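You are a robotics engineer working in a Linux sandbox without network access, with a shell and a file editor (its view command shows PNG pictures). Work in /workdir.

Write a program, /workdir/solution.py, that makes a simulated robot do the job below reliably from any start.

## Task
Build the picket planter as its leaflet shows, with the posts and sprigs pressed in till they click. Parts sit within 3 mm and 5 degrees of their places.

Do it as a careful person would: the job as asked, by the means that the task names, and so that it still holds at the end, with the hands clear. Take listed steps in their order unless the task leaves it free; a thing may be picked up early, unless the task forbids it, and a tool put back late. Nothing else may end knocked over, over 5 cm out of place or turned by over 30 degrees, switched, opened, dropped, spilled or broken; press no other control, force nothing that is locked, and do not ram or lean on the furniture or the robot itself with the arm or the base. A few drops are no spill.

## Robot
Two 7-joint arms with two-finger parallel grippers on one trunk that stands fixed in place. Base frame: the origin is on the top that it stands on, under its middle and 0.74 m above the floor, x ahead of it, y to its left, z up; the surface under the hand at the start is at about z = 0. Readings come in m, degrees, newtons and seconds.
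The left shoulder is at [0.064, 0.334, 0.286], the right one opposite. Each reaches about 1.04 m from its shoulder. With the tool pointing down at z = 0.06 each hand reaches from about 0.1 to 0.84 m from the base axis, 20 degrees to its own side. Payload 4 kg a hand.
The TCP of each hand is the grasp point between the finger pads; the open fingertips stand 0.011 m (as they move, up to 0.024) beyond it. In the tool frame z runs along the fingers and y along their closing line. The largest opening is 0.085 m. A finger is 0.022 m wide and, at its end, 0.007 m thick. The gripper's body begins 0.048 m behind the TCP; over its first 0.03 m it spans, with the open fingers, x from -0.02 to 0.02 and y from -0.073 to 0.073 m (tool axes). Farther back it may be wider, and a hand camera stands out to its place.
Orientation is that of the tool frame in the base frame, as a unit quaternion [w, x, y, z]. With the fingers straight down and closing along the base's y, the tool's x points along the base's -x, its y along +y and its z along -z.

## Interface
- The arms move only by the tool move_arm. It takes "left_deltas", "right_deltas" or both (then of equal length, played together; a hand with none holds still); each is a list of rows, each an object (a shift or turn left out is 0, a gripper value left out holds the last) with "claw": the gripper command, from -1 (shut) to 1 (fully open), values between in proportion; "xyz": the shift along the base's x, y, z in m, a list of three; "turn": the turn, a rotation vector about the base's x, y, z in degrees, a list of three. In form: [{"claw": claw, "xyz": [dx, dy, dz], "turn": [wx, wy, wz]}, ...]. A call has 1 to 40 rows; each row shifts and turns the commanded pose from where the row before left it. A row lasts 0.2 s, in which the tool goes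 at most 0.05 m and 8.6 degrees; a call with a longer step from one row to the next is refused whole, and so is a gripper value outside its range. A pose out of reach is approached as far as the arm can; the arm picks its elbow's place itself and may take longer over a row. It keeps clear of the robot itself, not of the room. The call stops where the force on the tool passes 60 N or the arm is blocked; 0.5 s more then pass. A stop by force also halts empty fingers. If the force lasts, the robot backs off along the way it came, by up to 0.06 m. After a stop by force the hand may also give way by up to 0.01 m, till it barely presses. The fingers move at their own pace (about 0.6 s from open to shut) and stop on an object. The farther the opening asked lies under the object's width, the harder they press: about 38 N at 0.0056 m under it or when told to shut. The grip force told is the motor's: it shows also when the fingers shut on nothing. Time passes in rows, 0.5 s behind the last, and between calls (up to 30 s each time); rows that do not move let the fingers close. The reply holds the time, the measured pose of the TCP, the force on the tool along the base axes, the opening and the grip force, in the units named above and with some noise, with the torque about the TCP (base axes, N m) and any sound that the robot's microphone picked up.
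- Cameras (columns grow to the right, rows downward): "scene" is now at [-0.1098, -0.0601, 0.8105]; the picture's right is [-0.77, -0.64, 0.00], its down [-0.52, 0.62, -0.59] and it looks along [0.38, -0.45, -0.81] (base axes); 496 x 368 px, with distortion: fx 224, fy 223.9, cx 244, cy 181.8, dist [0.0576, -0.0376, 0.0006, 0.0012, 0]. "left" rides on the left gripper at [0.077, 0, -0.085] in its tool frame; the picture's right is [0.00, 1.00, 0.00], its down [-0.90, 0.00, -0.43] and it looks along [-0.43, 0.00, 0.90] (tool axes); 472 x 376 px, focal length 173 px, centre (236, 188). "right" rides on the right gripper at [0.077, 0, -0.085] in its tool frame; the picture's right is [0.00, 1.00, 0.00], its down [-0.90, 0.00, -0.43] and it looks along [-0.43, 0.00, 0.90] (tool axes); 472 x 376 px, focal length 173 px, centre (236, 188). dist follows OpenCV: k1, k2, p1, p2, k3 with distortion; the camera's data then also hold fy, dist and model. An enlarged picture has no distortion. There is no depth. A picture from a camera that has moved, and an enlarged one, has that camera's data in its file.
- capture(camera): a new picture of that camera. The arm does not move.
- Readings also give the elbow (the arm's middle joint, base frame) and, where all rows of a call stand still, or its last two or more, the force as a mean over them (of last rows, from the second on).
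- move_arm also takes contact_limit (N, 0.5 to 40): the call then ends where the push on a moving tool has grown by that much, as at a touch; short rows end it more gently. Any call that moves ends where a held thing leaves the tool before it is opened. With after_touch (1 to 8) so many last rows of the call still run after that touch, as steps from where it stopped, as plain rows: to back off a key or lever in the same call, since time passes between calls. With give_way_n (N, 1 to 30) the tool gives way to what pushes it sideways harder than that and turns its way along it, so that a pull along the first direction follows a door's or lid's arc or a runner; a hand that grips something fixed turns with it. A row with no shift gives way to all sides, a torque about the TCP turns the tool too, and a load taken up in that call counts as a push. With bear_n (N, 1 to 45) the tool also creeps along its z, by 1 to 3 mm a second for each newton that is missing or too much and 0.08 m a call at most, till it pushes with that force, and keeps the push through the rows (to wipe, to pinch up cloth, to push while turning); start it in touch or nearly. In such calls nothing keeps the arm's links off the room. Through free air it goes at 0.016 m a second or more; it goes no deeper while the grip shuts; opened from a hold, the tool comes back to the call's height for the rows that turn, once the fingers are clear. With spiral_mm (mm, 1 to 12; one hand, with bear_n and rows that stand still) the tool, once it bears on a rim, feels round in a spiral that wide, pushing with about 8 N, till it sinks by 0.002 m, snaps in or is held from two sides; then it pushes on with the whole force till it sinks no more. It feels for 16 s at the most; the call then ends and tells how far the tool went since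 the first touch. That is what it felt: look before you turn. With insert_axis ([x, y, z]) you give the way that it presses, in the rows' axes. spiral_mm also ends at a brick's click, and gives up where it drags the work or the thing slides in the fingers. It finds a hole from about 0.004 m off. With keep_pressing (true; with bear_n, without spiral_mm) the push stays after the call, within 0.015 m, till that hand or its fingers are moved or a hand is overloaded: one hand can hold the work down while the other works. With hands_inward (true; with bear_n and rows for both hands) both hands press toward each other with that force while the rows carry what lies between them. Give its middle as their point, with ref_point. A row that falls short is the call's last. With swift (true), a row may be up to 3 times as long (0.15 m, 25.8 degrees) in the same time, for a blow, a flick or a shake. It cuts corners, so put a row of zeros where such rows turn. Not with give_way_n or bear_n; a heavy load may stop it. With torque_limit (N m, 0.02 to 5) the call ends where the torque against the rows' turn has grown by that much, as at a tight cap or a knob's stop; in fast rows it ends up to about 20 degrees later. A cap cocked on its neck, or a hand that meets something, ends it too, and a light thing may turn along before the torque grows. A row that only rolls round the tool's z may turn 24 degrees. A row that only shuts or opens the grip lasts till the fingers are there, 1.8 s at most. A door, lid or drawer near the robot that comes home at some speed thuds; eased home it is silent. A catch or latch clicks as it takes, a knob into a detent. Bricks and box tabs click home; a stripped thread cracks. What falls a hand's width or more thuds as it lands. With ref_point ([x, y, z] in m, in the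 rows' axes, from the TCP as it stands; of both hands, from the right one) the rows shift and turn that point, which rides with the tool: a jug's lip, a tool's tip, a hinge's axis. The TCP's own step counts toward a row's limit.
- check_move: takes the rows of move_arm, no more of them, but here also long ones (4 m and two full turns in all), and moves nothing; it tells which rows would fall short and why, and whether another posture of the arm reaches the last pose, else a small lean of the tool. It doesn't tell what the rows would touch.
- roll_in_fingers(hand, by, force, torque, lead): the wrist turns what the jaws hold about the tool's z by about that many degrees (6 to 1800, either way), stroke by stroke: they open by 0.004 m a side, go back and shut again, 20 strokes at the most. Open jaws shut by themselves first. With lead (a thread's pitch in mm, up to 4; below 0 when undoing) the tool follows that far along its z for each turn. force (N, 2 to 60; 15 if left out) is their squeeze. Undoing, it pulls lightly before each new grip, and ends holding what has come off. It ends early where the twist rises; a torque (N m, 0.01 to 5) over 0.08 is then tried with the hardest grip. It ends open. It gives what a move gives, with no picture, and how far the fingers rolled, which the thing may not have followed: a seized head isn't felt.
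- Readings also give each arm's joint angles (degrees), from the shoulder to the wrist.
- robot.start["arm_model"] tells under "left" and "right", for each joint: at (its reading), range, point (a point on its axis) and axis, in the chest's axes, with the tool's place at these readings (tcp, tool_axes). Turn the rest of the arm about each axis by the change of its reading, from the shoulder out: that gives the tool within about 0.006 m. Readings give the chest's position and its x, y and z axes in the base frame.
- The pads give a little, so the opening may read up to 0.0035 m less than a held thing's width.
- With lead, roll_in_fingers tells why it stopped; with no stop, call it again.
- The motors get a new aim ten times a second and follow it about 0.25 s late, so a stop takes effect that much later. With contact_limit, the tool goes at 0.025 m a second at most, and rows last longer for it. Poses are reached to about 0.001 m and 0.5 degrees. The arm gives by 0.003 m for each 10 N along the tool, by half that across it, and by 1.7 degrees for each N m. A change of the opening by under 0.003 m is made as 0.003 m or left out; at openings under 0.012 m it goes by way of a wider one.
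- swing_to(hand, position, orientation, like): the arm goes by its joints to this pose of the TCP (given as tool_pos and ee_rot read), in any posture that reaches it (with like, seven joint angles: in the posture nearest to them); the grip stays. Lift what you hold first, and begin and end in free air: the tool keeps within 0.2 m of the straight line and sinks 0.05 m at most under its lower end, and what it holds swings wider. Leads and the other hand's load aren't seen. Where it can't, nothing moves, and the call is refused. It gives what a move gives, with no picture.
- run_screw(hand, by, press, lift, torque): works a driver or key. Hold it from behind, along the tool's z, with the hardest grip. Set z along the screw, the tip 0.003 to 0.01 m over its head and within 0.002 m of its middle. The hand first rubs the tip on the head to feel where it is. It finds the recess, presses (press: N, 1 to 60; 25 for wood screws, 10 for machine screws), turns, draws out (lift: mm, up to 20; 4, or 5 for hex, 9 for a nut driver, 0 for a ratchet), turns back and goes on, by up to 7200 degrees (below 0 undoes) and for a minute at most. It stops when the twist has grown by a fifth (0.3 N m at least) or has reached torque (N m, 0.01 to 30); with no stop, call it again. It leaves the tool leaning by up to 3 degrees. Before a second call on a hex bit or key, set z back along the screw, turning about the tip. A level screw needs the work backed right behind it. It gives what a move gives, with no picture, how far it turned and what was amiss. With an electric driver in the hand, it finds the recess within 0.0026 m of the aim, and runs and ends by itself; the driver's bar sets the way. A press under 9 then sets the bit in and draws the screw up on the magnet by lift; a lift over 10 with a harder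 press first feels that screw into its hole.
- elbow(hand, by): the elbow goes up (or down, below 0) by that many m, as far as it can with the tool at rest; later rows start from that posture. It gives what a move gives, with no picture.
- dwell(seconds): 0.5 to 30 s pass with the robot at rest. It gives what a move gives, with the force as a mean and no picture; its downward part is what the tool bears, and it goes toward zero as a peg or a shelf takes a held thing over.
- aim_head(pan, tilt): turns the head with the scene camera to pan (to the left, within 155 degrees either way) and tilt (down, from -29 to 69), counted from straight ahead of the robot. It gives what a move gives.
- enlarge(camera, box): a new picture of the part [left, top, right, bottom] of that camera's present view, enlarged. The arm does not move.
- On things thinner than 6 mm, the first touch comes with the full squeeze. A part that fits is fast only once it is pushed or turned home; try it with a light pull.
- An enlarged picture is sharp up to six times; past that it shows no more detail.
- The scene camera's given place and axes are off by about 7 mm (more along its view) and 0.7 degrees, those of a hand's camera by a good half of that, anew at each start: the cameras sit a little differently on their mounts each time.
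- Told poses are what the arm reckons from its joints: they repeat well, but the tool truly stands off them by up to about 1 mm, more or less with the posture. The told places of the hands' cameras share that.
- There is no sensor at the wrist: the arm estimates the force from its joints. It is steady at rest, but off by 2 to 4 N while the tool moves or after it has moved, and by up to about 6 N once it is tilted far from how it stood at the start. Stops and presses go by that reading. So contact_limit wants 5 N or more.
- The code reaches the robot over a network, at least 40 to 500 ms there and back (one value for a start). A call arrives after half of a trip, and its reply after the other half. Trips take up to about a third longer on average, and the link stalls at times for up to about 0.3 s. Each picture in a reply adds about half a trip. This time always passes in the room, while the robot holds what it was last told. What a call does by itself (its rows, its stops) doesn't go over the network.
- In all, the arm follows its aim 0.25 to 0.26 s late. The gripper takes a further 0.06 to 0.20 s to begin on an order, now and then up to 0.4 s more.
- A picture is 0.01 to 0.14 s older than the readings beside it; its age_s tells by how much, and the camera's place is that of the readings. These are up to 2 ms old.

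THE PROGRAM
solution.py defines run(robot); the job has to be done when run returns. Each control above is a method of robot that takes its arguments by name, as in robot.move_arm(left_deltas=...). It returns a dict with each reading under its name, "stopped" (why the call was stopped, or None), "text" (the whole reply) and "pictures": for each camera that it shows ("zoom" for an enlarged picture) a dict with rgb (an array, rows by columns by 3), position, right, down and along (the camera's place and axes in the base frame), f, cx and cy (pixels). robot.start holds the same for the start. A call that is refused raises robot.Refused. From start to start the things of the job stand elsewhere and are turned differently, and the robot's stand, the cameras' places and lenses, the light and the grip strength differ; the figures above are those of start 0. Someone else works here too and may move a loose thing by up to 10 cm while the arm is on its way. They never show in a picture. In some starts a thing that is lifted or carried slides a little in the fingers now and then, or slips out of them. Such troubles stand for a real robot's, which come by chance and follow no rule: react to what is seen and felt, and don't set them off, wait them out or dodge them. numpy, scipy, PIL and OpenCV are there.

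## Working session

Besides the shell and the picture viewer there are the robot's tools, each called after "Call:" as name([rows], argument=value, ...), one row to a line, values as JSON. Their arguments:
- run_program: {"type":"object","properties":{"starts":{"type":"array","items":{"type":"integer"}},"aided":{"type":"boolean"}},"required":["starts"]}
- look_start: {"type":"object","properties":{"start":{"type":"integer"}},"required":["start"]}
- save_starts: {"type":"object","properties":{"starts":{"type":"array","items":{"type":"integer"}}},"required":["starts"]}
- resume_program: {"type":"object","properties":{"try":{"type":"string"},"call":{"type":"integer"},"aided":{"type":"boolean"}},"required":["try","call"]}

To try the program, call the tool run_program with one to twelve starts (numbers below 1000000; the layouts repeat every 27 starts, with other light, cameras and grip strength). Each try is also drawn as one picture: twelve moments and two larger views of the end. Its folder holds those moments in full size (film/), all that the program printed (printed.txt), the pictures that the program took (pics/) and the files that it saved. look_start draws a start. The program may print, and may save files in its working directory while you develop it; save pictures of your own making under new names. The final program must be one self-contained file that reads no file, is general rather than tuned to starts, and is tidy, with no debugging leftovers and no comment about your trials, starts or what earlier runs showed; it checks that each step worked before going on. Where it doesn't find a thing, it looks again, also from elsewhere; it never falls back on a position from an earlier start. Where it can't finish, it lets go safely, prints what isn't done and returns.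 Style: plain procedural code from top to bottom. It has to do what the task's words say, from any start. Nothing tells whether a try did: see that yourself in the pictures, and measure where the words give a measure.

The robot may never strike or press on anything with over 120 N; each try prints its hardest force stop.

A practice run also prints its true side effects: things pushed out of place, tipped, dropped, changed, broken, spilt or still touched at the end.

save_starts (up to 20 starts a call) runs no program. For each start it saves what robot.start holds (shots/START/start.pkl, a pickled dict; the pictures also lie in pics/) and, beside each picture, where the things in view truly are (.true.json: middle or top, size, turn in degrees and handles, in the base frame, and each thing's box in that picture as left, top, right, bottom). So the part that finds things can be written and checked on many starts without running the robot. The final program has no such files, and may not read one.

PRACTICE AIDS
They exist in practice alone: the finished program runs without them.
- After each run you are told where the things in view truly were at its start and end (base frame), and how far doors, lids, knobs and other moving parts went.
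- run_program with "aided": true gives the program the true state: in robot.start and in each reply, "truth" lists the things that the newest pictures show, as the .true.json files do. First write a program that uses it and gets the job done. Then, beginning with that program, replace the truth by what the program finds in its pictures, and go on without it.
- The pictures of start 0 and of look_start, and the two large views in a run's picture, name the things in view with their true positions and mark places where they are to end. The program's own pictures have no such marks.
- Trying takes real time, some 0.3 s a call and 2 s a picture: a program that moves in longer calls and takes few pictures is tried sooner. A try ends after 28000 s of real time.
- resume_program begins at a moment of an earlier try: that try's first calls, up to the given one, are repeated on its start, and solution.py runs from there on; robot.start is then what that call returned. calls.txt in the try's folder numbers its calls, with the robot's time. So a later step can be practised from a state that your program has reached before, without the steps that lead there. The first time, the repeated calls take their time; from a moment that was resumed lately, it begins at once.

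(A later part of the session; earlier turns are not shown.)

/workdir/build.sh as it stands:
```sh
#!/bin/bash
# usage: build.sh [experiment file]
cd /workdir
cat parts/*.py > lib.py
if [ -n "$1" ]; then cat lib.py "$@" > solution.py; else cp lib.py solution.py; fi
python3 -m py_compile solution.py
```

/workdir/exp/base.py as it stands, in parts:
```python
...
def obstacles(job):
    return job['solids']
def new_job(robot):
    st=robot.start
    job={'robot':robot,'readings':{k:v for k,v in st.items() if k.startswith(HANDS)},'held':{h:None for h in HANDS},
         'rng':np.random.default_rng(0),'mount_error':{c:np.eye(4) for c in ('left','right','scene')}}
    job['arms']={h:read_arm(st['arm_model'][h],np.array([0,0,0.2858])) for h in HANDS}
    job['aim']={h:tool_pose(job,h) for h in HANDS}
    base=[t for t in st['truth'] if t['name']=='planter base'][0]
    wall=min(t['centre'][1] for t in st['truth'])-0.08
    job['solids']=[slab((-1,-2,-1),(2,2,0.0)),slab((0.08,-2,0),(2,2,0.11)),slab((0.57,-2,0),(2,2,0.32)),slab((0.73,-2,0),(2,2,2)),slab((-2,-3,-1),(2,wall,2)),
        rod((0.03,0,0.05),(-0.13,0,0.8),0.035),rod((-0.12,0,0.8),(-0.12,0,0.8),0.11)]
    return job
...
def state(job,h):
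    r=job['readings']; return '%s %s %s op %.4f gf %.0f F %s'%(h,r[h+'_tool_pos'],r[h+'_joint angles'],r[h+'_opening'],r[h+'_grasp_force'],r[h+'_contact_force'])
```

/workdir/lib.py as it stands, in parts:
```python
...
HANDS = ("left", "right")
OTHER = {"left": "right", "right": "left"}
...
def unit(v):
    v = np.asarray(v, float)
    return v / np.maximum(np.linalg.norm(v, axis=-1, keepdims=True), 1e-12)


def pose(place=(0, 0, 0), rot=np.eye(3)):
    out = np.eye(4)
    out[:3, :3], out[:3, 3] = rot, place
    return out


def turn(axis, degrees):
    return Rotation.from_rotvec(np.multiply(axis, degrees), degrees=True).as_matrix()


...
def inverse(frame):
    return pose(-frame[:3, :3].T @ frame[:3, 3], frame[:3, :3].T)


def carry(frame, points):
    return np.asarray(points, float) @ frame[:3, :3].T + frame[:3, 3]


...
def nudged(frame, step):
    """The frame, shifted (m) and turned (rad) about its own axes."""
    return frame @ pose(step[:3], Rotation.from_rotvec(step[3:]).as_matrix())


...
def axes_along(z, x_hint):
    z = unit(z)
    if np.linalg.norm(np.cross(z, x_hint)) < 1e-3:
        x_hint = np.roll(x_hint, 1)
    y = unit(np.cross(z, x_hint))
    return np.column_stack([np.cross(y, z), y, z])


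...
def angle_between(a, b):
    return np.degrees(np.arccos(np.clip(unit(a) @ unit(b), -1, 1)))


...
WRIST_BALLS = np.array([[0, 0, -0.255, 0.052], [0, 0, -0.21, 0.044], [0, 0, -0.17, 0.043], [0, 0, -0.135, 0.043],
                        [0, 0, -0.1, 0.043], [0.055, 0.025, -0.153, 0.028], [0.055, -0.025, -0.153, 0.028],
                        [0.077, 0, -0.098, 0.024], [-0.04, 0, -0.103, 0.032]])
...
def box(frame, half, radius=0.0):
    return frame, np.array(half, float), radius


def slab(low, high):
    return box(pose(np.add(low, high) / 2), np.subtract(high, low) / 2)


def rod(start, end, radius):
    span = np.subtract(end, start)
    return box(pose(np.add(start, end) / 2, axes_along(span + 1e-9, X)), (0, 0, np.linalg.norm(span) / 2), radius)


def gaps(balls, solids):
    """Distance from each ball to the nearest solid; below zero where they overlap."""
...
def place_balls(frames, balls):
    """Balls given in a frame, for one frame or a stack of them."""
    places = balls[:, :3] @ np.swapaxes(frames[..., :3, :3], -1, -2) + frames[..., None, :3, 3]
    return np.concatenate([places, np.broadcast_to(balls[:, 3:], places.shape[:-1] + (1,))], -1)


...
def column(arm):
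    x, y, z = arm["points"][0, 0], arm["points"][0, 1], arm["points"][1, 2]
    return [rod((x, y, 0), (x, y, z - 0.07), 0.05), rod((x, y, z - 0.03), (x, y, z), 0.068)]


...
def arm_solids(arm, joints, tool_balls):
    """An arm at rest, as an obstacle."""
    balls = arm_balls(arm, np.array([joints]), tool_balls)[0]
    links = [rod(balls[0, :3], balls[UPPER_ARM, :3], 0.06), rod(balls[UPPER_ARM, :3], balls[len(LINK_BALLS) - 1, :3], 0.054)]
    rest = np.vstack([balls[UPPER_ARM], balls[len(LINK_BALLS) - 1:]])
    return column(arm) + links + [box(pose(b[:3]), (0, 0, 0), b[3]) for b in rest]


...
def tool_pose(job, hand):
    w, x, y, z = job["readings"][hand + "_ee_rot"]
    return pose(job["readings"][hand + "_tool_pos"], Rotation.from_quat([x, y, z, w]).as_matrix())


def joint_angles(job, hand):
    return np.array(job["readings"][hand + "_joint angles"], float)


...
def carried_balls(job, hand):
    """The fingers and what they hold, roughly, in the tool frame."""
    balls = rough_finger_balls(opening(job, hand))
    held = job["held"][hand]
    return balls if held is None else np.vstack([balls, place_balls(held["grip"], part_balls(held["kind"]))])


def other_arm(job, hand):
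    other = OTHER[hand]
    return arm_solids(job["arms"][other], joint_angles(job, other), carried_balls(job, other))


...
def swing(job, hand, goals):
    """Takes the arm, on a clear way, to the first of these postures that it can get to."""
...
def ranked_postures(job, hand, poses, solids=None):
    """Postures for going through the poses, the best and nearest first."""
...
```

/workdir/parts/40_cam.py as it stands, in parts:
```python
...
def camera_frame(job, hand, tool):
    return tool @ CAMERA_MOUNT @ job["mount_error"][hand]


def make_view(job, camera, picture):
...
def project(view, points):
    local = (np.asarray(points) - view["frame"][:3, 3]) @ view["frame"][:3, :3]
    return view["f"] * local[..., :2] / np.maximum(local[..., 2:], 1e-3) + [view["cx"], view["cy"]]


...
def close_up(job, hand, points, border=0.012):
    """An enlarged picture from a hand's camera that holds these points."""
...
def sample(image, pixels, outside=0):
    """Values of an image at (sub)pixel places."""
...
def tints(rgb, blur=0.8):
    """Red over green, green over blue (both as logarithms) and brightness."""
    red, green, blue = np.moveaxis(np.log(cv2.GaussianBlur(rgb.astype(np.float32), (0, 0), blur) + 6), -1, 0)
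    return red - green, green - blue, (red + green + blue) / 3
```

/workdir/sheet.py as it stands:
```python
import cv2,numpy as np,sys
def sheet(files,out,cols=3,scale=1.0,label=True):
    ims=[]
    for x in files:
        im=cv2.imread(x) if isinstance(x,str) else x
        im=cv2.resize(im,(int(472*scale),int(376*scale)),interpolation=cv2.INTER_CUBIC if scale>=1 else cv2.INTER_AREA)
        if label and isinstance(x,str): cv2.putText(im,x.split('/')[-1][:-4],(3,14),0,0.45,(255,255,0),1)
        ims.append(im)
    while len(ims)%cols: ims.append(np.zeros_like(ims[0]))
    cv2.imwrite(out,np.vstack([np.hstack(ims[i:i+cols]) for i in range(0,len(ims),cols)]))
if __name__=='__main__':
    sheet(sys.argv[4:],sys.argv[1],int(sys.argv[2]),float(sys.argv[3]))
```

View /workdir/v/a.png

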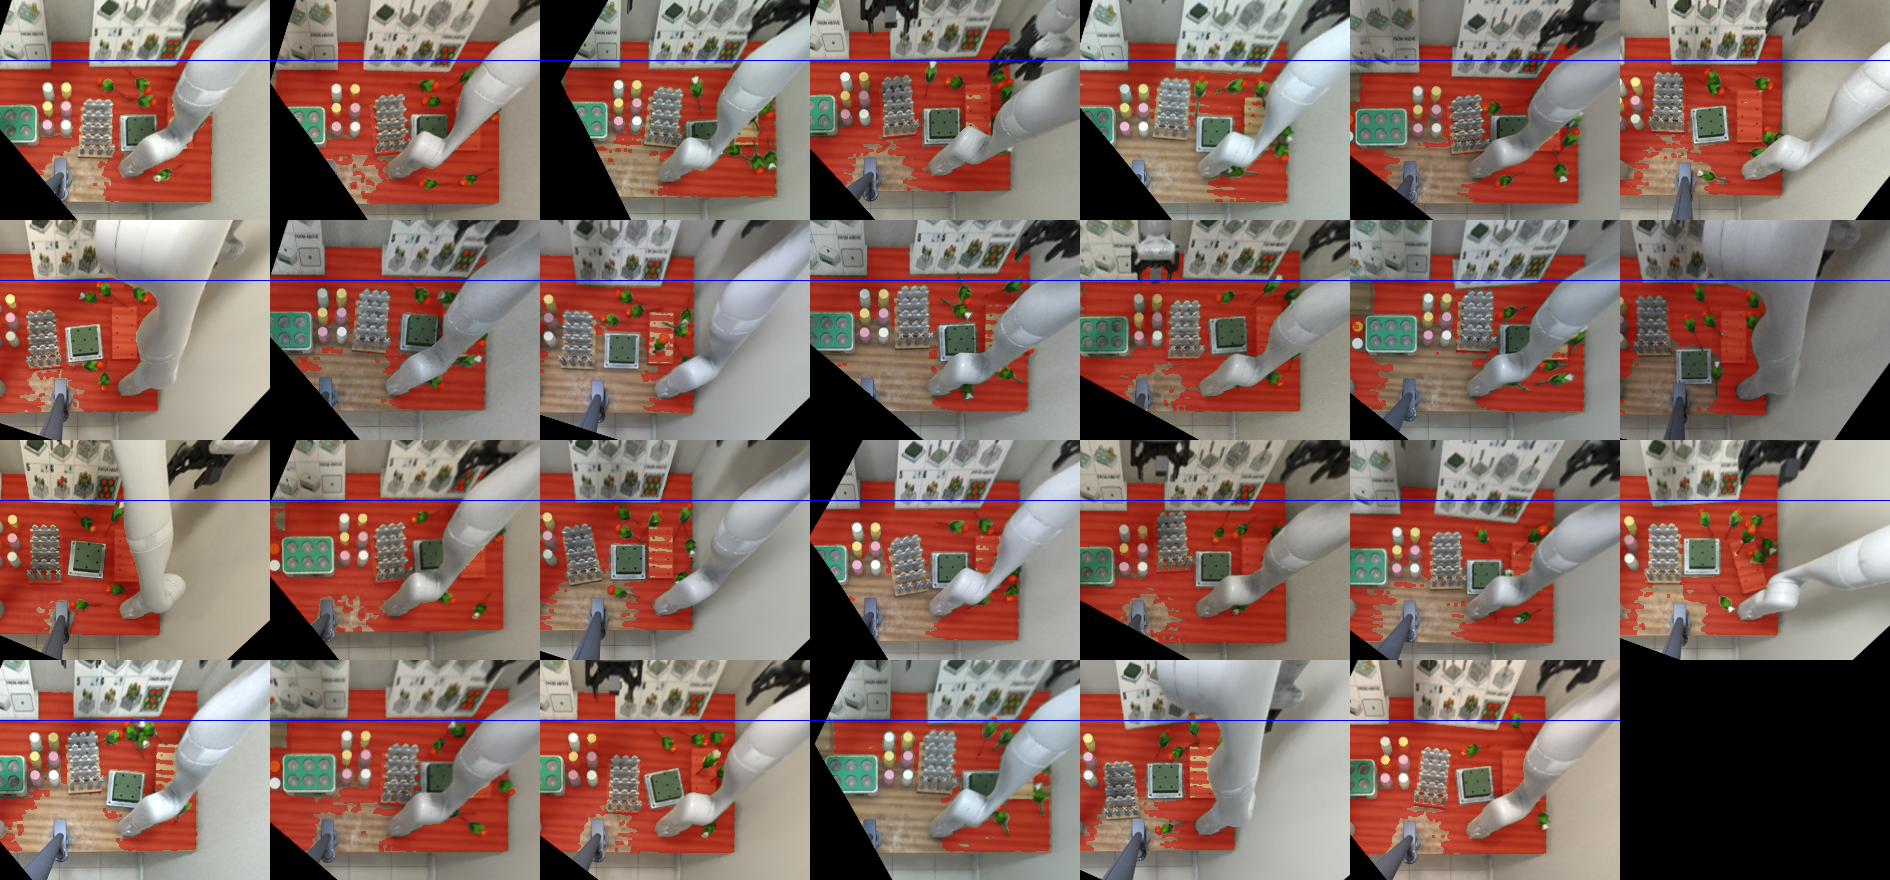

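```bash
cd /workdir; cat >> parts/40_cam.py <<'E'

def aiming_tool(job, hand, eye, target, top, row=-16):
    """The tool pose that puts the hand's camera at eye, with the target that many degrees from the picture's middle."""
    camera = pose(eye, axes_along(target - eye, top) @ np.column_stack([Y, -X, Z]) @ turn(X, row))
    return camera @ inverse(camera_frame(job, hand, np.eye(4)))


def in_plain_sight(eye, points, solids):
    """Whether no solid lies between the eye and each of the points."""
    points = np.atleast_2d(points)
    path = eye + np.linspace(0.12, 0.93, 22)[:, None, None] * (points - eye)
    return gaps(np.concatenate([path, np.zeros(path.shape[:-1] + (1,))], -1), solids).min(0) > 0


def outlooks(job, hand, points, distance, unlike=(), slant=0, toward=None):
    """Postures from which the hand's camera sees the points, best first.

    The view is wanted at about `slant` degrees from the vertical, or else from the direction `toward`,
    and well apart from the views in `unlike`."""
    arm, target = job["arms"][hand], np.mean(points, 0)
    blinds = other_arm(job, hand) + column(arm) + POLE
    solids = obstacles(job) + other_arm(job, hand)
    hand_balls = np.vstack([WRIST_BALLS, carried_balls(job, hand)])
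    choices = []
    for tilt, around in [(0, 0)] + [(t, a + t) for t in (13, 26, 39, 52) for a in range(0, 360, 45 if t < 20 else 30)]:
        way = turn(Z, around) @ turn(Y, tilt) @ Z
        if any(angle_between(way, view["frame"][:3, 3] - target) < 22 for view in unlike):
            continue
        amiss = abs(tilt - slant) if toward is None else angle_between(way, toward)
        for stretch in (1, 1.25, 1.6):
            eye = target + stretch * distance * way
            hidden = 1 - in_plain_sight(eye, points, blinds).mean()
            for top in range(0, 360, 45):
                choices.append((amiss / 45 + 0.8 * (stretch - 1) + 4 * hidden, eye, turn(Z, top) @ X))
    tools = np.array([aiming_tool(job, hand, eye, target, top) for _, eye, top in choices])
    costs = np.array([cost for cost, _, _ in choices])
    now = tool_pose(job, hand)
    costs += np.degrees(Rotation.from_matrix(tools[:, :3, :3] @ now[:3, :3].T).magnitude()) / 600
    for view in unlike:
        if view["camera"] == hand:
            costs += job["twist_wish"] * np.maximum(0, tools[:, :3, 1] @ view["frame"][:3, 0]) ** 2
    clear = gaps(place_balls(tools, hand_balls), solids + column(arm)).min(1) > 0.02
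    found = []
    for k in np.flatnonzero(clear)[np.argsort(costs[clear])]:
        if len(found) >= 4 and costs[k] - 0.9 > sorted(cost for cost, _ in found)[0] or len(found) >= 25:
            break
        joints, merit = ranked_postures(job, hand, [tools[k]], solids)
        for q, worth in zip(joints[:2], merit):
            links = arm_solids(arm, q, np.empty((0, 4)))[2:4]
            hidden = 1 - in_plain_sight(choices[k][1], points, links).mean()
            found.append((costs[k] - worth + 4 * hidden + np.abs(q - joint_angles(job, hand)).sum() / 1500, q))
    return sorted(found, key=lambda choice: choice[0])


def look_at(job, hand, points, distance, **wishes):
    """Brings a hand's camera to where it sees the points, and takes an enlarged picture of them."""
    swing(job, hand, [joints for _, joints in outlooks(job, hand, points, distance, **wishes)[:5]])
    return close_up(job, hand, points)


def patch(centre, radius, height=0.0):
    """Points that outline a round patch, for aiming a camera."""
    ring = [np.add(centre, radius * turn(Z, a) @ X) for a in range(0, 360, 45)]
    return np.array(ring + [np.add(centre, height * Z), np.subtract(centre, height * Z)])

E
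cat > parts/50_room.py <<'E'

# ---------------------------------------------------------------- the room

POLE = [rod((0.0, 0, 0.06), (-0.14, 0, 0.78), 0.028), rod((-0.125, -0.02, 0.81), (-0.125, -0.02, 0.81), 0.11),
        slab((-0.08, -0.03, 0), (0.088, 0.03, 0.068)), rod((0, 0, 0), (0, 0, 0.01), 0.048)]
PARKED = {"left": np.array([0.0, -28, 0, 75, 0, 85, 100]), "right": np.array([0.0, -28, 0, 75, 0, 85, -100])}


def table_grid(xs, ys, height=0.0):
    return np.stack([*np.meshgrid(xs, ys, indexing="ij"), np.full((len(xs), len(ys)), height)], -1)


def is_wood(rgb):
    red, green, _ = tints(rgb)
    return (red > 0.11) & (red < 0.6) & (green > 0.17) & (red + green > 0.38)


def table_edge(view):
    """The y of the table's right edge, beside which the wall stands."""
    xs, ys = np.arange(-0.1, 0.72, 0.005), np.arange(0.0, -1.3, -0.005)
    wood = ndimage.binary_opening(is_wood(sample(view["rgb"], project(view, table_grid(xs, ys)))), np.ones((3, 3)))
    columns = np.flatnonzero(wood.sum(0) > 8)
    return ys[columns.max()] if len(columns) > 30 else None


def park(job, hand):
    if np.abs(joint_angles(job, hand) - PARKED[hand])[:6].max() > 5:
        swing(job, hand, [np.append(PARKED[hand][:6], np.clip(joint_angles(job, hand)[6], -150, 150))])

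E
python3 - <<'E'
s=open('exp/base.py').read()
a=s.index("    base=[t for"); b=s.index("    return job\ndef aim")
s=s[:a]+'''    job['twist_wish']=0
    job['edge']=table_edge(make_view(job,'scene',st['pictures']['scene']))
    job['solids']=[slab((-1,-2,-1),(2,2,0.0)),slab((-0.1,-2,0),(2,2,0.2)),box(pose((0.605,0,0.143),turn(Y,20)),(0.005,2,0.16)),slab((0.73,-2,0),(2,2,2)),slab((-2,-3,-1),(2,job['edge']-0.03,2))]+POLE
'''+s[b:]
open('exp/base.py','w').write(s)
E
cat > exp/e4.py <<'E'

import time
def run(robot):
    job=new_job(robot); D={'truth':robot.start['truth'],'edge':job['edge'],'survey':[],'left':[],'right':[]}
    e=job['edge']
    park(job,'left')
    for c in [(0.43,e+0.5),(0.43,e+0.17),(0.12,e+0.15),(0.12,e+0.5)]:
        t=time.process_time()
        h='right'
        P=patch([*c,0.02],0.2)
        o=outlooks(job,h,P,0.42); print('outlook',round(o[0][0],2),round(time.process_time()-t,2))
        swing(job,h,[q for _,q in o[:5]]); print(state(job,h))
        D['survey'].append(close_up(job,h,patch([*c,0.02],0.24)))
    base=[t for t in robot.start['truth'] if t['name']=='planter base'][0]
    job['twist_wish']=0.5
    job['solids'][1]=slab((-0.1,-2,0),(2,2,0.12))
    for t in robot.start['truth']:
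        if 'sprig' in t['name'] and t['tilt']<10: job['solids'].append(rod([*t['centre'][:2],0],[*t['centre'][:2],0.19],0.03))
    for h in ('right','left'):
        park(job,OTHER[h])
        for k in range(4):
            t=time.process_time()
            D[h].append(look_at(job,h,patch([*base['centre'][:2],0.04],0.105),0.27,unlike=D[h],slant=15))
            print(state(job,h),round(time.process_time()-t,2))
    pickle.dump(D,open('views.pkl','wb'))
E
cat > parts/45_stub.py <<'E'
def part_balls(kind): return np.empty((0,4))
E
./build.sh exp/base.py exp/e4.py
```

```text
(no output)
```

Call:
run_program(starts=[0,13], aided=true)

```text
start 0: the program ran to its end; ended at 65 s after 28 calls; force stops 0; side effects: none; picture: runs/011_start0/film.png
truly, at the start (base frame, m): planter base middle [0.22, -0.368, 0.026], turned -88.0 degrees; fence panel middle [0.177, -0.16, 0.053], turned -92.0 degrees; fence panel middle [0.227, -0.162, 0.053], turned -92.0 degrees; fence panel middle [0.277, -0.163, 0.053], turned -92.0 degrees; fence panel middle [0.327, -0.165, 0.053], turned -92.0 degrees; corner post middle [0.124, -0.095, 0.058], turned -92.0 degrees; corner post middle [0.122, -0.137, 0.058], turned -92.0 degrees; corner post middle [0.121, -0.179, 0.058], turned -92.0 degrees; corner post middle [0.12, -0.221, 0.058], turned -92.0 degrees; tall mandarin sprig middle [0.426, -0.255, 0.017], turned 169.0 degrees; blossom sprig middle [0.24, -0.643, 0.018], turned 85.0 degrees; blossom sprig middle [0.035, -0.521, 0.018], turned -148.0 degrees; short mandarin sprig middle [0.373, -0.368, 0.025], turned -14.0 degrees; short mandarin sprig middle [0.374, -0.663, 0.025], turned 57.0 degrees; short mandarin sprig middle [0.458, -0.57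, 0.025], turned -17.0 degrees; short mandarin sprig middle [0.465, -0.361, 0.025], turned -48.0 degrees
truly, at the end (base frame, m): planter base middle [0.22, -0.368, 0.026], turned -88.0 degrees; fence panel middle [0.177, -0.16, 0.053], turned -92.0 degrees; fence panel middle [0.227, -0.162, 0.053], turned -92.0 degrees; fence panel middle [0.277, -0.163, 0.053], turned -92.0 degrees; fence panel middle [0.327, -0.165, 0.053], turned -92.0 degrees; corner post middle [0.124, -0.095, 0.058], turned -92.0 degrees; corner post middle [0.122, -0.137, 0.058], turned -92.0 degrees; corner post middle [0.121, -0.179, 0.058], turned -92.0 degrees; corner post middle [0.12, -0.221, 0.058], turned -92.0 degrees; tall mandarin sprig middle [0.426, -0.255, 0.017], turned 169.0 degrees; blossom sprig middle [0.24, -0.643, 0.018], turned 85.0 degrees; blossom sprig middle [0.035, -0.521, 0.018], turned -148.0 degrees; short mandarin sprig middle [0.373, -0.368, 0.025], turned -14.0 degrees; short mandarin sprig middle [0.374, -0.663, 0.025], turned 57.0 degrees; short mandarin sprig middle [0.458, -0.57, 0.025], turned -17.0 degrees; short mandarin sprig middle [0.465, -0.361, 0.025], turned -48.0 degrees
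outlook -0.83 0.2
right [0.4741, -0.2109, 0.3433] [37.2, 23.8, 29.6, 72.7, -5.9, 94.1, -144.0] op 0.0852 gf 0 F [2.0, -0.7, -0.3]
outlook -0.91 0.18
right [0.4737, -0.5416, 0.3436] [-3.8, 24.9, 29.4, 71.0, -2.9, 89.5, -103.6] op 0.0852 gf 0 F [1.0, 1.2, -0.5]
outlook -0.91 0.18
right [0.1632, -0.5613, 0.3436] [-7.1, -14.0, 36.5, 110.0, 17.9, 82.1, -95.0] op 0.0852 gf 0 F [2.3, 0.1, 1.3]
outlook -0.11 0.21
right [0.1896, -0.1766, 0.3318] [41.4, -1.3, -6.4, 105.9, -1.0, 92.8, -136.5] op 0.0852 gf 0 F [-0.1, -1.4, -1.6]
right [0.2575, -0.2973, 0.2054] [20.3, 5.7, 0.0, 124.7, 8.0, 65.8, -113.5] op 0.0852 gf 0 F [0.4, 0.2, 0.3] 0.2
right [0.261, -0.4032, 0.2161] [-17.4, -0.3, 14.8, 126.9, -9.1, 62.1, -142.8] op 0.0852 gf 0 F [1.1, 0.2, 0.1] 0.16
right [0.2716, -0.3298, 0.2126] [19.0, 5.3, -2.7, 125.1, 16.3, 66.1, 105.8] op 0.0852 gf 0 F [0.0, -1.4, -0.4] 0.16
right [0.2727, -0.3355, 0.2134] [15.1, 15.3, 1.4, 116.3, 10.9, 76.2, 27.3] op 0.0852 gf 0 F [1.6, -0.8, 0.3] 0.12
left [0.2559, -0.2877, 0.2019] [67.4, 39.4, 0.8, 72.5, -14.7, 52.5, 77.3] op 0.0852 gf 0 F [0.7, -1.7, -2.5] 0.25
left [0.2478, -0.2889, 0.2039] [62.0, 44.3, -0.4, 64.7, -25.5, 64.5, -7.4] op 0.0852 gf 0 F [-0.9, -0.3, -2.3] 0.16
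left [0.2156, -0.2945, 0.2086] [68.0, 33.9, 0.1, 87.0, -29.2, 36.2, -88.5] op 0.0852 gf 0 F [-0.6, -2.2, -3.1] 0.14
left [0.2125, -0.2573, 0.1872] [95.4, 29.7, 27.7, 115.1, -120.1, 14.7, -104.8] op 0.0852 gf 0 F [-1.9, -1.7, -1.8] 0.2

start 13: the program ran to its end; ended at 86 s after 27 calls; force stops 0; side effects: none; picture: runs/011_start13/film.png
truly, at the start (base frame, m): planter base middle [0.172, -0.068, 0.026], turned -89.0 degrees; fence panel middle [0.3, 0.129, 0.053], turned -88.0 degrees; fence panel middle [0.35, 0.13, 0.053], turned -88.0 degrees; fence panel middle [0.4, 0.131, 0.053], turned -88.0 degrees; fence panel middle [0.45, 0.133, 0.053], turned -88.0 degrees; corner post middle [0.244, 0.19, 0.058], turned -88.0 degrees; corner post middle [0.245, 0.148, 0.058], turned -88.0 degrees; corner post middle [0.246, 0.106, 0.058], turned -88.0 degrees; corner post middle [0.247, 0.064, 0.058], turned -88.0 degrees; tall mandarin sprig middle [0.332, -0.07, 0.024], turned 119.0 degrees; blossom sprig middle [0.107, -0.181, 0.017], turned 107.0 degrees; blossom sprig middle [0.23, -0.413, 0.018], turned -91.0 degrees; short mandarin sprig middle [0.364, -0.362, 0.025], turned 109.0 degrees; short mandarin sprig middle [0.372, -0.161, 0.027], turned 118.0 degrees; short mandarin sprig middle [0.502, -0.107, 0.025], turned 117.0 degrees; short mandarin sprig middle [0.47, -0.372, 0.025], turned 119.0 degrees
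truly, at the end (base frame, m): planter base middle [0.172, -0.068, 0.026], turned -89.0 degrees; fence panel middle [0.3, 0.129, 0.053], turned -88.0 degrees; fence panel middle [0.35, 0.13, 0.053], turned -88.0 degrees; fence panel middle [0.4, 0.131, 0.053], turned -88.0 degrees; fence panel middle [0.45, 0.133, 0.053], turned -88.0 degrees; corner post middle [0.244, 0.19, 0.058], turned -88.0 degrees; corner post middle [0.245, 0.148, 0.058], turned -88.0 degrees; corner post middle [0.246, 0.106, 0.058], turned -88.0 degrees; corner post middle [0.247, 0.064, 0.058], turned -88.0 degrees; tall mandarin sprig middle [0.332, -0.07, 0.024], turned 119.0 degrees; blossom sprig middle [0.107, -0.181, 0.017], turned 107.0 degrees; blossom sprig middle [0.23, -0.413, 0.018], turned -91.0 degrees; short mandarin sprig middle [0.364, -0.362, 0.025], turned 109.0 degrees; short mandarin sprig middle [0.372, -0.161, 0.027], turned 118.0 degrees; short mandarin sprig middle [0.502, -0.107, 0.025], turned 117.0 degrees; short mandarin sprig middle [0.47, -0.372, 0.025], turned 119.0 degrees
outlook -0.6 0.22
right [0.4298, 0.0132, 0.3431] [-112.8, -29.7, -124.6, 71.7, -32.8, 87.7, 74.2] op 0.0851 gf 0 F [0.3, -1.9, -0.3]
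outlook -0.83 0.19
right [0.386, -0.2984, 0.3436] [-96.0, -14.8, -74.8, 101.6, -23.5, 79.2, 70.0] op 0.0851 gf 0 F [-0.4, 0.6, -0.6]
outlook -0.22 0.18
right [0.2057, -0.2857, 0.3376] [-63.7, -17.8, -50.8, 110.8, -11.0, 97.3, 16.9] op 0.0851 gf 0 F [2.5, 0.0, -1.0]
outlook -0.79 0.19
right [0.0757, 0.0314, 0.3437] [-18.8, -19.6, -86.6, 96.8, -16.3, 75.7, -21.4] op 0.0851 gf 0 F [2.7, -0.2, -1.7]
right [0.1679, -0.1031, 0.2206] [-38.8, -8.6, -83.5, 124.6, -18.2, 59.0, 10.2] op 0.0851 gf 0 F [2.6, -1.0, -0.4] 0.2
right [0.1817, -0.0903, 0.2226] [-34.7, -9.7, -90.2, 122.6, -7.4, 55.1, 83.5] op 0.0851 gf 0 F [-0.6, -0.3, -2.0] 0.16
right [0.2124, -0.1067, 0.2152] [-46.7, -8.5, -70.1, 131.6, -35.3, 53.9, -137.9] op 0.0851 gf 0 F [0.7, -0.9, -1.2] 0.17
right [0.2047, -0.121, 0.2128] [-97.5, -15.5, -101.2, 129.7, -41.3, 72.6, -24.0] op 0.0851 gf 0 F [1.8, 0.8, -2.0] 0.14
left [0.2246, -0.0291, 0.2114] [56.4, 13.5, 1.0, 112.2, -16.8, 48.9, 135.9] op 0.0851 gf 0 F [2.7, -0.2, -0.9] 0.25
left [0.2066, -0.0273, 0.2163] [57.7, 18.5, -1.5, 103.2, -11.7, 62.3, 36.2] op 0.0851 gf 0 F [0.4, 0.1, -0.6] 0.18
left [0.1206, -0.1063, 0.2126] [88.5, 36.3, 0.2, 76.8, 9.2, 86.1, -46.9] op 0.0851 gf 0 F [1.3, -1.2, -0.1] 0.13
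left [0.0949, -0.1244, 0.1975] [84.8, 37.2, -27.3, 85.9, 37.9, 81.1, 145.5] op 0.0851 gf 0 F [1.2, -1.8, 0.4] 0.11
```

```bash
cd /workdir; ls runs; python3 sheet.py v/a.png 6 0.68 runs/011_start0/pics/*zoom.png runs/*_start13/pics/*zoom.png
```

```text
002_start1
004_start0
005_start0
006_start0
007_start0
008_start0
009_start0
010_start0
011_start0
011_start13
```

View /workdir/v/a.png

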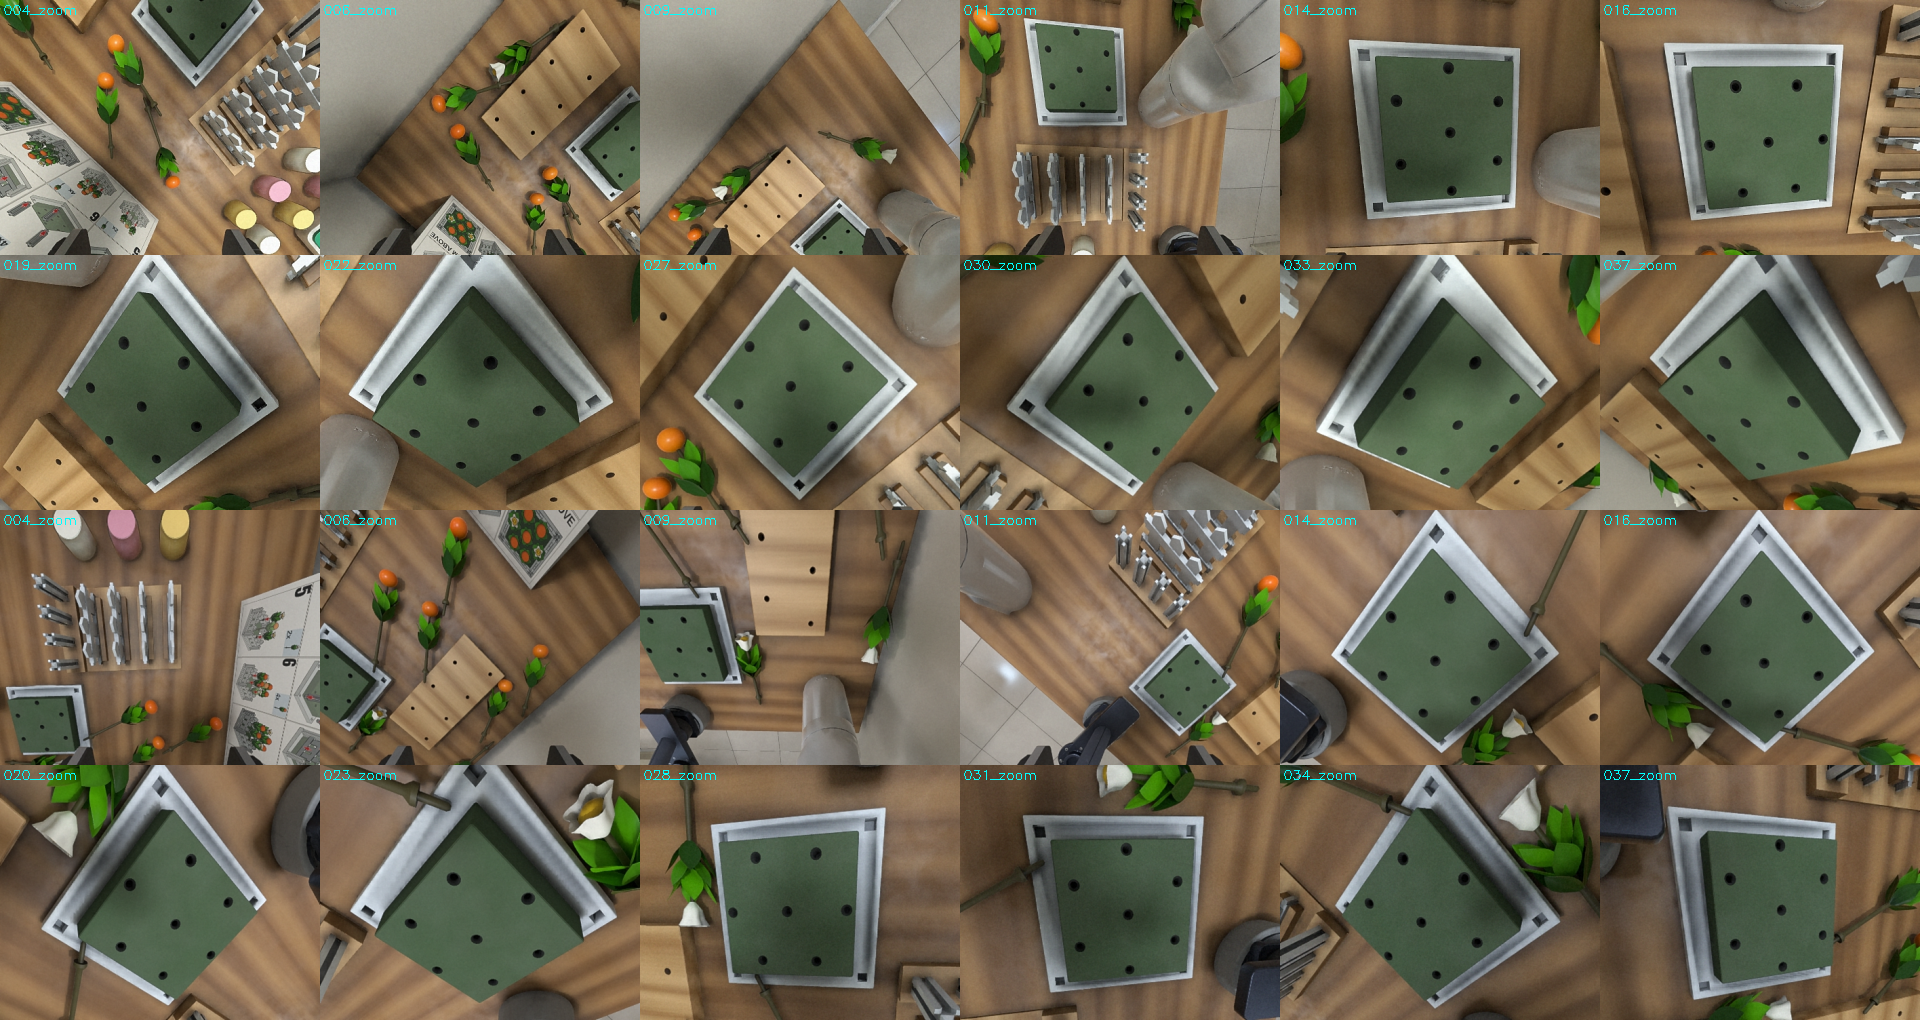

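```bash
cd /workdir; cat > t_cal.py <<'E'
from lib import *
import pickle,sys
np.set_printoptions(precision=2,suppress=True,linewidth=150)
def blobs(v):
    rg,gb,br=tints(v['rgb'])
    foam=(rg<-0.1)&(gb>0.1)&(gb<0.7)
    foam=ndimage.binary_opening(foam,np.ones((3,3)))
    lab,n=ndimage.label(foam); k=np.argmax(np.bincount(lab.ravel())[1:])+1
    reg=ndimage.binary_fill_holes(lab==k)
    g=cv2.GaussianBlur(v['rgb'][...,1].astype('f4'),(0,0),0.7); bg=cv2.medianBlur(v['rgb'][...,1].copy(),51).astype('f4')
    dark=(g<0.75*bg)&reg
    lab,n=ndimage.label(dark); out=[]
    for i in range(1,n+1):
        m=lab==i
        if 60<m.sum()<900:
            yy,xx=np.nonzero(m); out.append((xx.mean(),yy.mean(),m.sum()))
    return np.array(out)
for run in sys.argv[1:]:
    D=pickle.load(open(f'runs/{run}/views.pkl','rb'))
    b=[t for t in D['truth'] if t['name']=='planter base'][0]
    F=pose([*b['centre'][:2],0],turn(Z,b['yaw']))
    def holes(r,a,c): return np.array([[0,0,.052],[r,0,.052],[-r,0,.052]]+[[sx*a,sy*c,.052] for sx in(-1,1) for sy in (-1,1)])
    H=carry(F,holes(.054,.027,.047))
    for h in HANDS:
        obs=[]
        for v in D[h]:
            B=blobs(v); P=project(v,H)
            for i in range(7):
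                d=np.linalg.norm(B[:,:2]-P[i],axis=1)
                if d.min()<20: obs.append((v,i,B[d.argmin(),:2]))
        for off in (0,0.5):
            def res(x):
                E=nudged(np.eye(4),x[:6]); G=nudged(F,[x[6],x[7],0,0,0,x[8]]); HH=carry(G,holes(*x[9:12]))
                return np.concatenate([project(dict(v,frame=v['told']@E),HH[i])-p-off for v,i,p in obs])
            r=least_squares(res,np.r_[np.zeros(9),.054,.027,.047],x_scale=0.001,loss='soft_l1')
            print(run,h,off,len(obs),'mount mm',r.x[:3]*1000,'deg',np.degrees(r.x[3:6]),'base',r.x[6:8]*1000,np.degrees(r.x[8]).round(2),'holes',r.x[9:]*1000,'rms',np.sqrt(np.mean(r.fun**2)).round(2))
        print(np.array([np.mean([r.fun[2*k:2*k+2] for k,o in enumerate(obs) if o[0] is v],0) for v in D[h]]).ravel(), [round(v['f']) for v in D[h]])
E
python3 t_cal.py 011_start0 011_start13
cat > exp/e5.py <<'E'

import time
def run(robot):
    job=new_job(robot); D={'truth':robot.start['truth'],'edge':job['edge'],'base':[],'post':[],'panel':[],'sprig':[],'blossom':[],'tall':[],'holder':[]}
    job['solids'][1]=slab((-0.1,-2,0),(2,2,0.11))
    park(job,'left'); h='right'
    job['twist_wish']=0.5
    for k in range(5):
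        D['base'].append(look_at(job,h,patch([0.22,-0.368,0.04],0.105),0.25,unlike=D['base'],slant=20))
    D['base'].append(close_up(job,h,patch([0.291,-0.437,0.02],0.02)))
    job['twist_wish']=0
    for k,t in enumerate([(0,0,1),(0.3,0.8,1),(1,0.1,0.9)]):
        D['post'].append(look_at(job,h,np.array([[0.124,-0.095,0.02],[0.124,-0.095,0.11]]),0.2,toward=unit(t)))
        D['post'].append(close_up(job,h,patch([0.124,-0.095,0.105],0.01)))
    for k,t in enumerate([(0,0,1),(1,0,0.7),(0.6,0.6,1)]):
        D['panel'].append(look_at(job,h,np.array([[0.327,-0.165+y,z] for y in (-.067,.067) for z in (0,.1)]),0.2,toward=unit(t)))
        D['panel'].append(close_up(job,h,patch([0.329,-0.105,0.07],0.02)))
    for key,c in (('sprig',[0.458,-0.57,0.025]),('blossom',[0.035,-0.521,0.018]),('tall',[0.426,-0.255,0.017])):
        for k in range(2):
            D[key].append(look_at(job,h,patch(c,0.08),0.22,unlike=D[key],slant=0 if k==0 else 40))
    D['holder'].append(look_at(job,h,patch([0.265,-0.56,0.028],0.15),0.3))
    pickle.dump(D,open('views.pkl','wb'))
E
./build.sh exp/base.py exp/e5.py
```

```text
011_start0 left 0 27 mount mm [ -5.27  18.96 -66.03] deg [-0.22  0.51 -0.17] base [ 1.38 -1.27] -0.16 holes [66.57 33.33 57.88] rms 0.34
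011_start0 left 0.5 27 mount mm [ -5.29  19.02 -66.2 ] deg [-0.15  0.45 -0.19] base [ 1.37 -1.3 ] -0.15 holes [66.63 33.37 57.94] rms 0.35
[-0.23 -0.09  0.37 -0.18 -0.71  0.03  0.4   0.2 ] [401, 396, 436, 470]
011_start0 right 0 28 mount mm [1.03 2.05 1.98] deg [-0.47  0.41 -0.67] base [-0.23 -0.89] 0.19 holes [53.27 26.65 46.22] rms 0.27
011_start0 right 0.5 28 mount mm [0.96 1.96 2.22] deg [-0.41  0.37 -0.74] base [-0.24 -0.88] 0.25 holes [53.24 26.64 46.2 ] rms 0.27
[-0.01  0.19  0.15 -0.35 -0.27  0.42  0.11 -0.22] [398, 394, 398, 451]
011_start13 left 0 28 mount mm [  1.25   1.4  -12.75] deg [-0.05  0.02  0.4 ] base [-0.78  0.84] 0.42 holes [56.75 28.39 49.23] rms 0.19
011_start13 left 0.5 28 mount mm [  1.22   1.35 -12.57] deg [ 0.02 -0.05  0.41] base [-0.78  0.84] 0.4 holes [56.74 28.39 49.22] rms 0.19
[ 0.11  0.19  0.2  -0.2  -0.2  -0.02 -0.13  0.02] [394, 394, 401, 396]
011_start13 right 0 28 mount mm [-1.76 -1.23 -0.64] deg [-0.29  0.47 -0.59] base [-0.75  0.21] 1.18 holes [53.92 27.01 46.78] rms 0.22
011_start13 right 0.5 28 mount mm [-1.81 -1.34  0.07] deg [-0.21  0.43 -0.65] base [-0.74  0.23] 1.23 holes [53.79 26.94 46.67] rms 0.23
[-0.13 -0.09  0.27  0.13 -0.21 -0.28  0.07  0.22] [398, 396, 402, 453]
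```

Call:
run_program(starts=[0], aided=true)

```text
start 0: the program ran to its end; ended at 77 s after 47 calls; force stops 0; side effects: none; picture: runs/012_start0/film.png
truly, at the start (base frame, m): planter base middle [0.22, -0.368, 0.026], turned -88.0 degrees; fence panel middle [0.177, -0.16, 0.053], turned -92.0 degrees; fence panel middle [0.227, -0.162, 0.053], turned -92.0 degrees; fence panel middle [0.277, -0.163, 0.053], turned -92.0 degrees; fence panel middle [0.327, -0.165, 0.053], turned -92.0 degrees; corner post middle [0.124, -0.095, 0.058], turned -92.0 degrees; corner post middle [0.122, -0.137, 0.058], turned -92.0 degrees; corner post middle [0.121, -0.179, 0.058], turned -92.0 degrees; corner post middle [0.12, -0.221, 0.058], turned -92.0 degrees; tall mandarin sprig middle [0.426, -0.255, 0.017], turned 169.0 degrees; blossom sprig middle [0.24, -0.643, 0.018], turned 85.0 degrees; blossom sprig middle [0.035, -0.521, 0.018], turned -148.0 degrees; short mandarin sprig middle [0.373, -0.368, 0.025], turned -14.0 degrees; short mandarin sprig middle [0.374, -0.663, 0.025], turned 57.0 degrees; short mandarin sprig middle [0.458, -0.57, 0.025], turned -17.0 degrees; short mandarin sprig middle [0.465, -0.361, 0.025], turned -48.0 degrees
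truly, at the end (base frame, m): planter base middle [0.22, -0.368, 0.026], turned -88.0 degrees; fence panel middle [0.177, -0.16, 0.053], turned -92.0 degrees; fence panel middle [0.227, -0.162, 0.053], turned -92.0 degrees; fence panel middle [0.277, -0.163, 0.053], turned -92.0 degrees; fence panel middle [0.327, -0.165, 0.053], turned -92.0 degrees; corner post middle [0.124, -0.095, 0.058], turned -92.0 degrees; corner post middle [0.122, -0.137, 0.058], turned -92.0 degrees; corner post middle [0.121, -0.179, 0.058], turned -92.0 degrees; corner post middle [0.12, -0.221, 0.058], turned -92.0 degrees; tall mandarin sprig middle [0.426, -0.255, 0.017], turned 169.0 degrees; blossom sprig middle [0.24, -0.643, 0.018], turned 85.0 degrees; blossom sprig middle [0.035, -0.521, 0.018], turned -148.0 degrees; short mandarin sprig middle [0.373, -0.368, 0.025], turned -14.0 degrees; short mandarin sprig middle [0.374, -0.663, 0.025], turned 57.0 degrees; short mandarin sprig middle [0.458, -0.57, 0.025], turned -17.0 degrees; short mandarin sprig middle [0.465, -0.361, 0.025], turned -48.0 degrees
```

```bash
cd /workdir; python3 sheet.py v/a.png 5 0.84 $(ls runs/012_start0/pics/*zoom.png | tail -20)
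```

```text
(no output)
```

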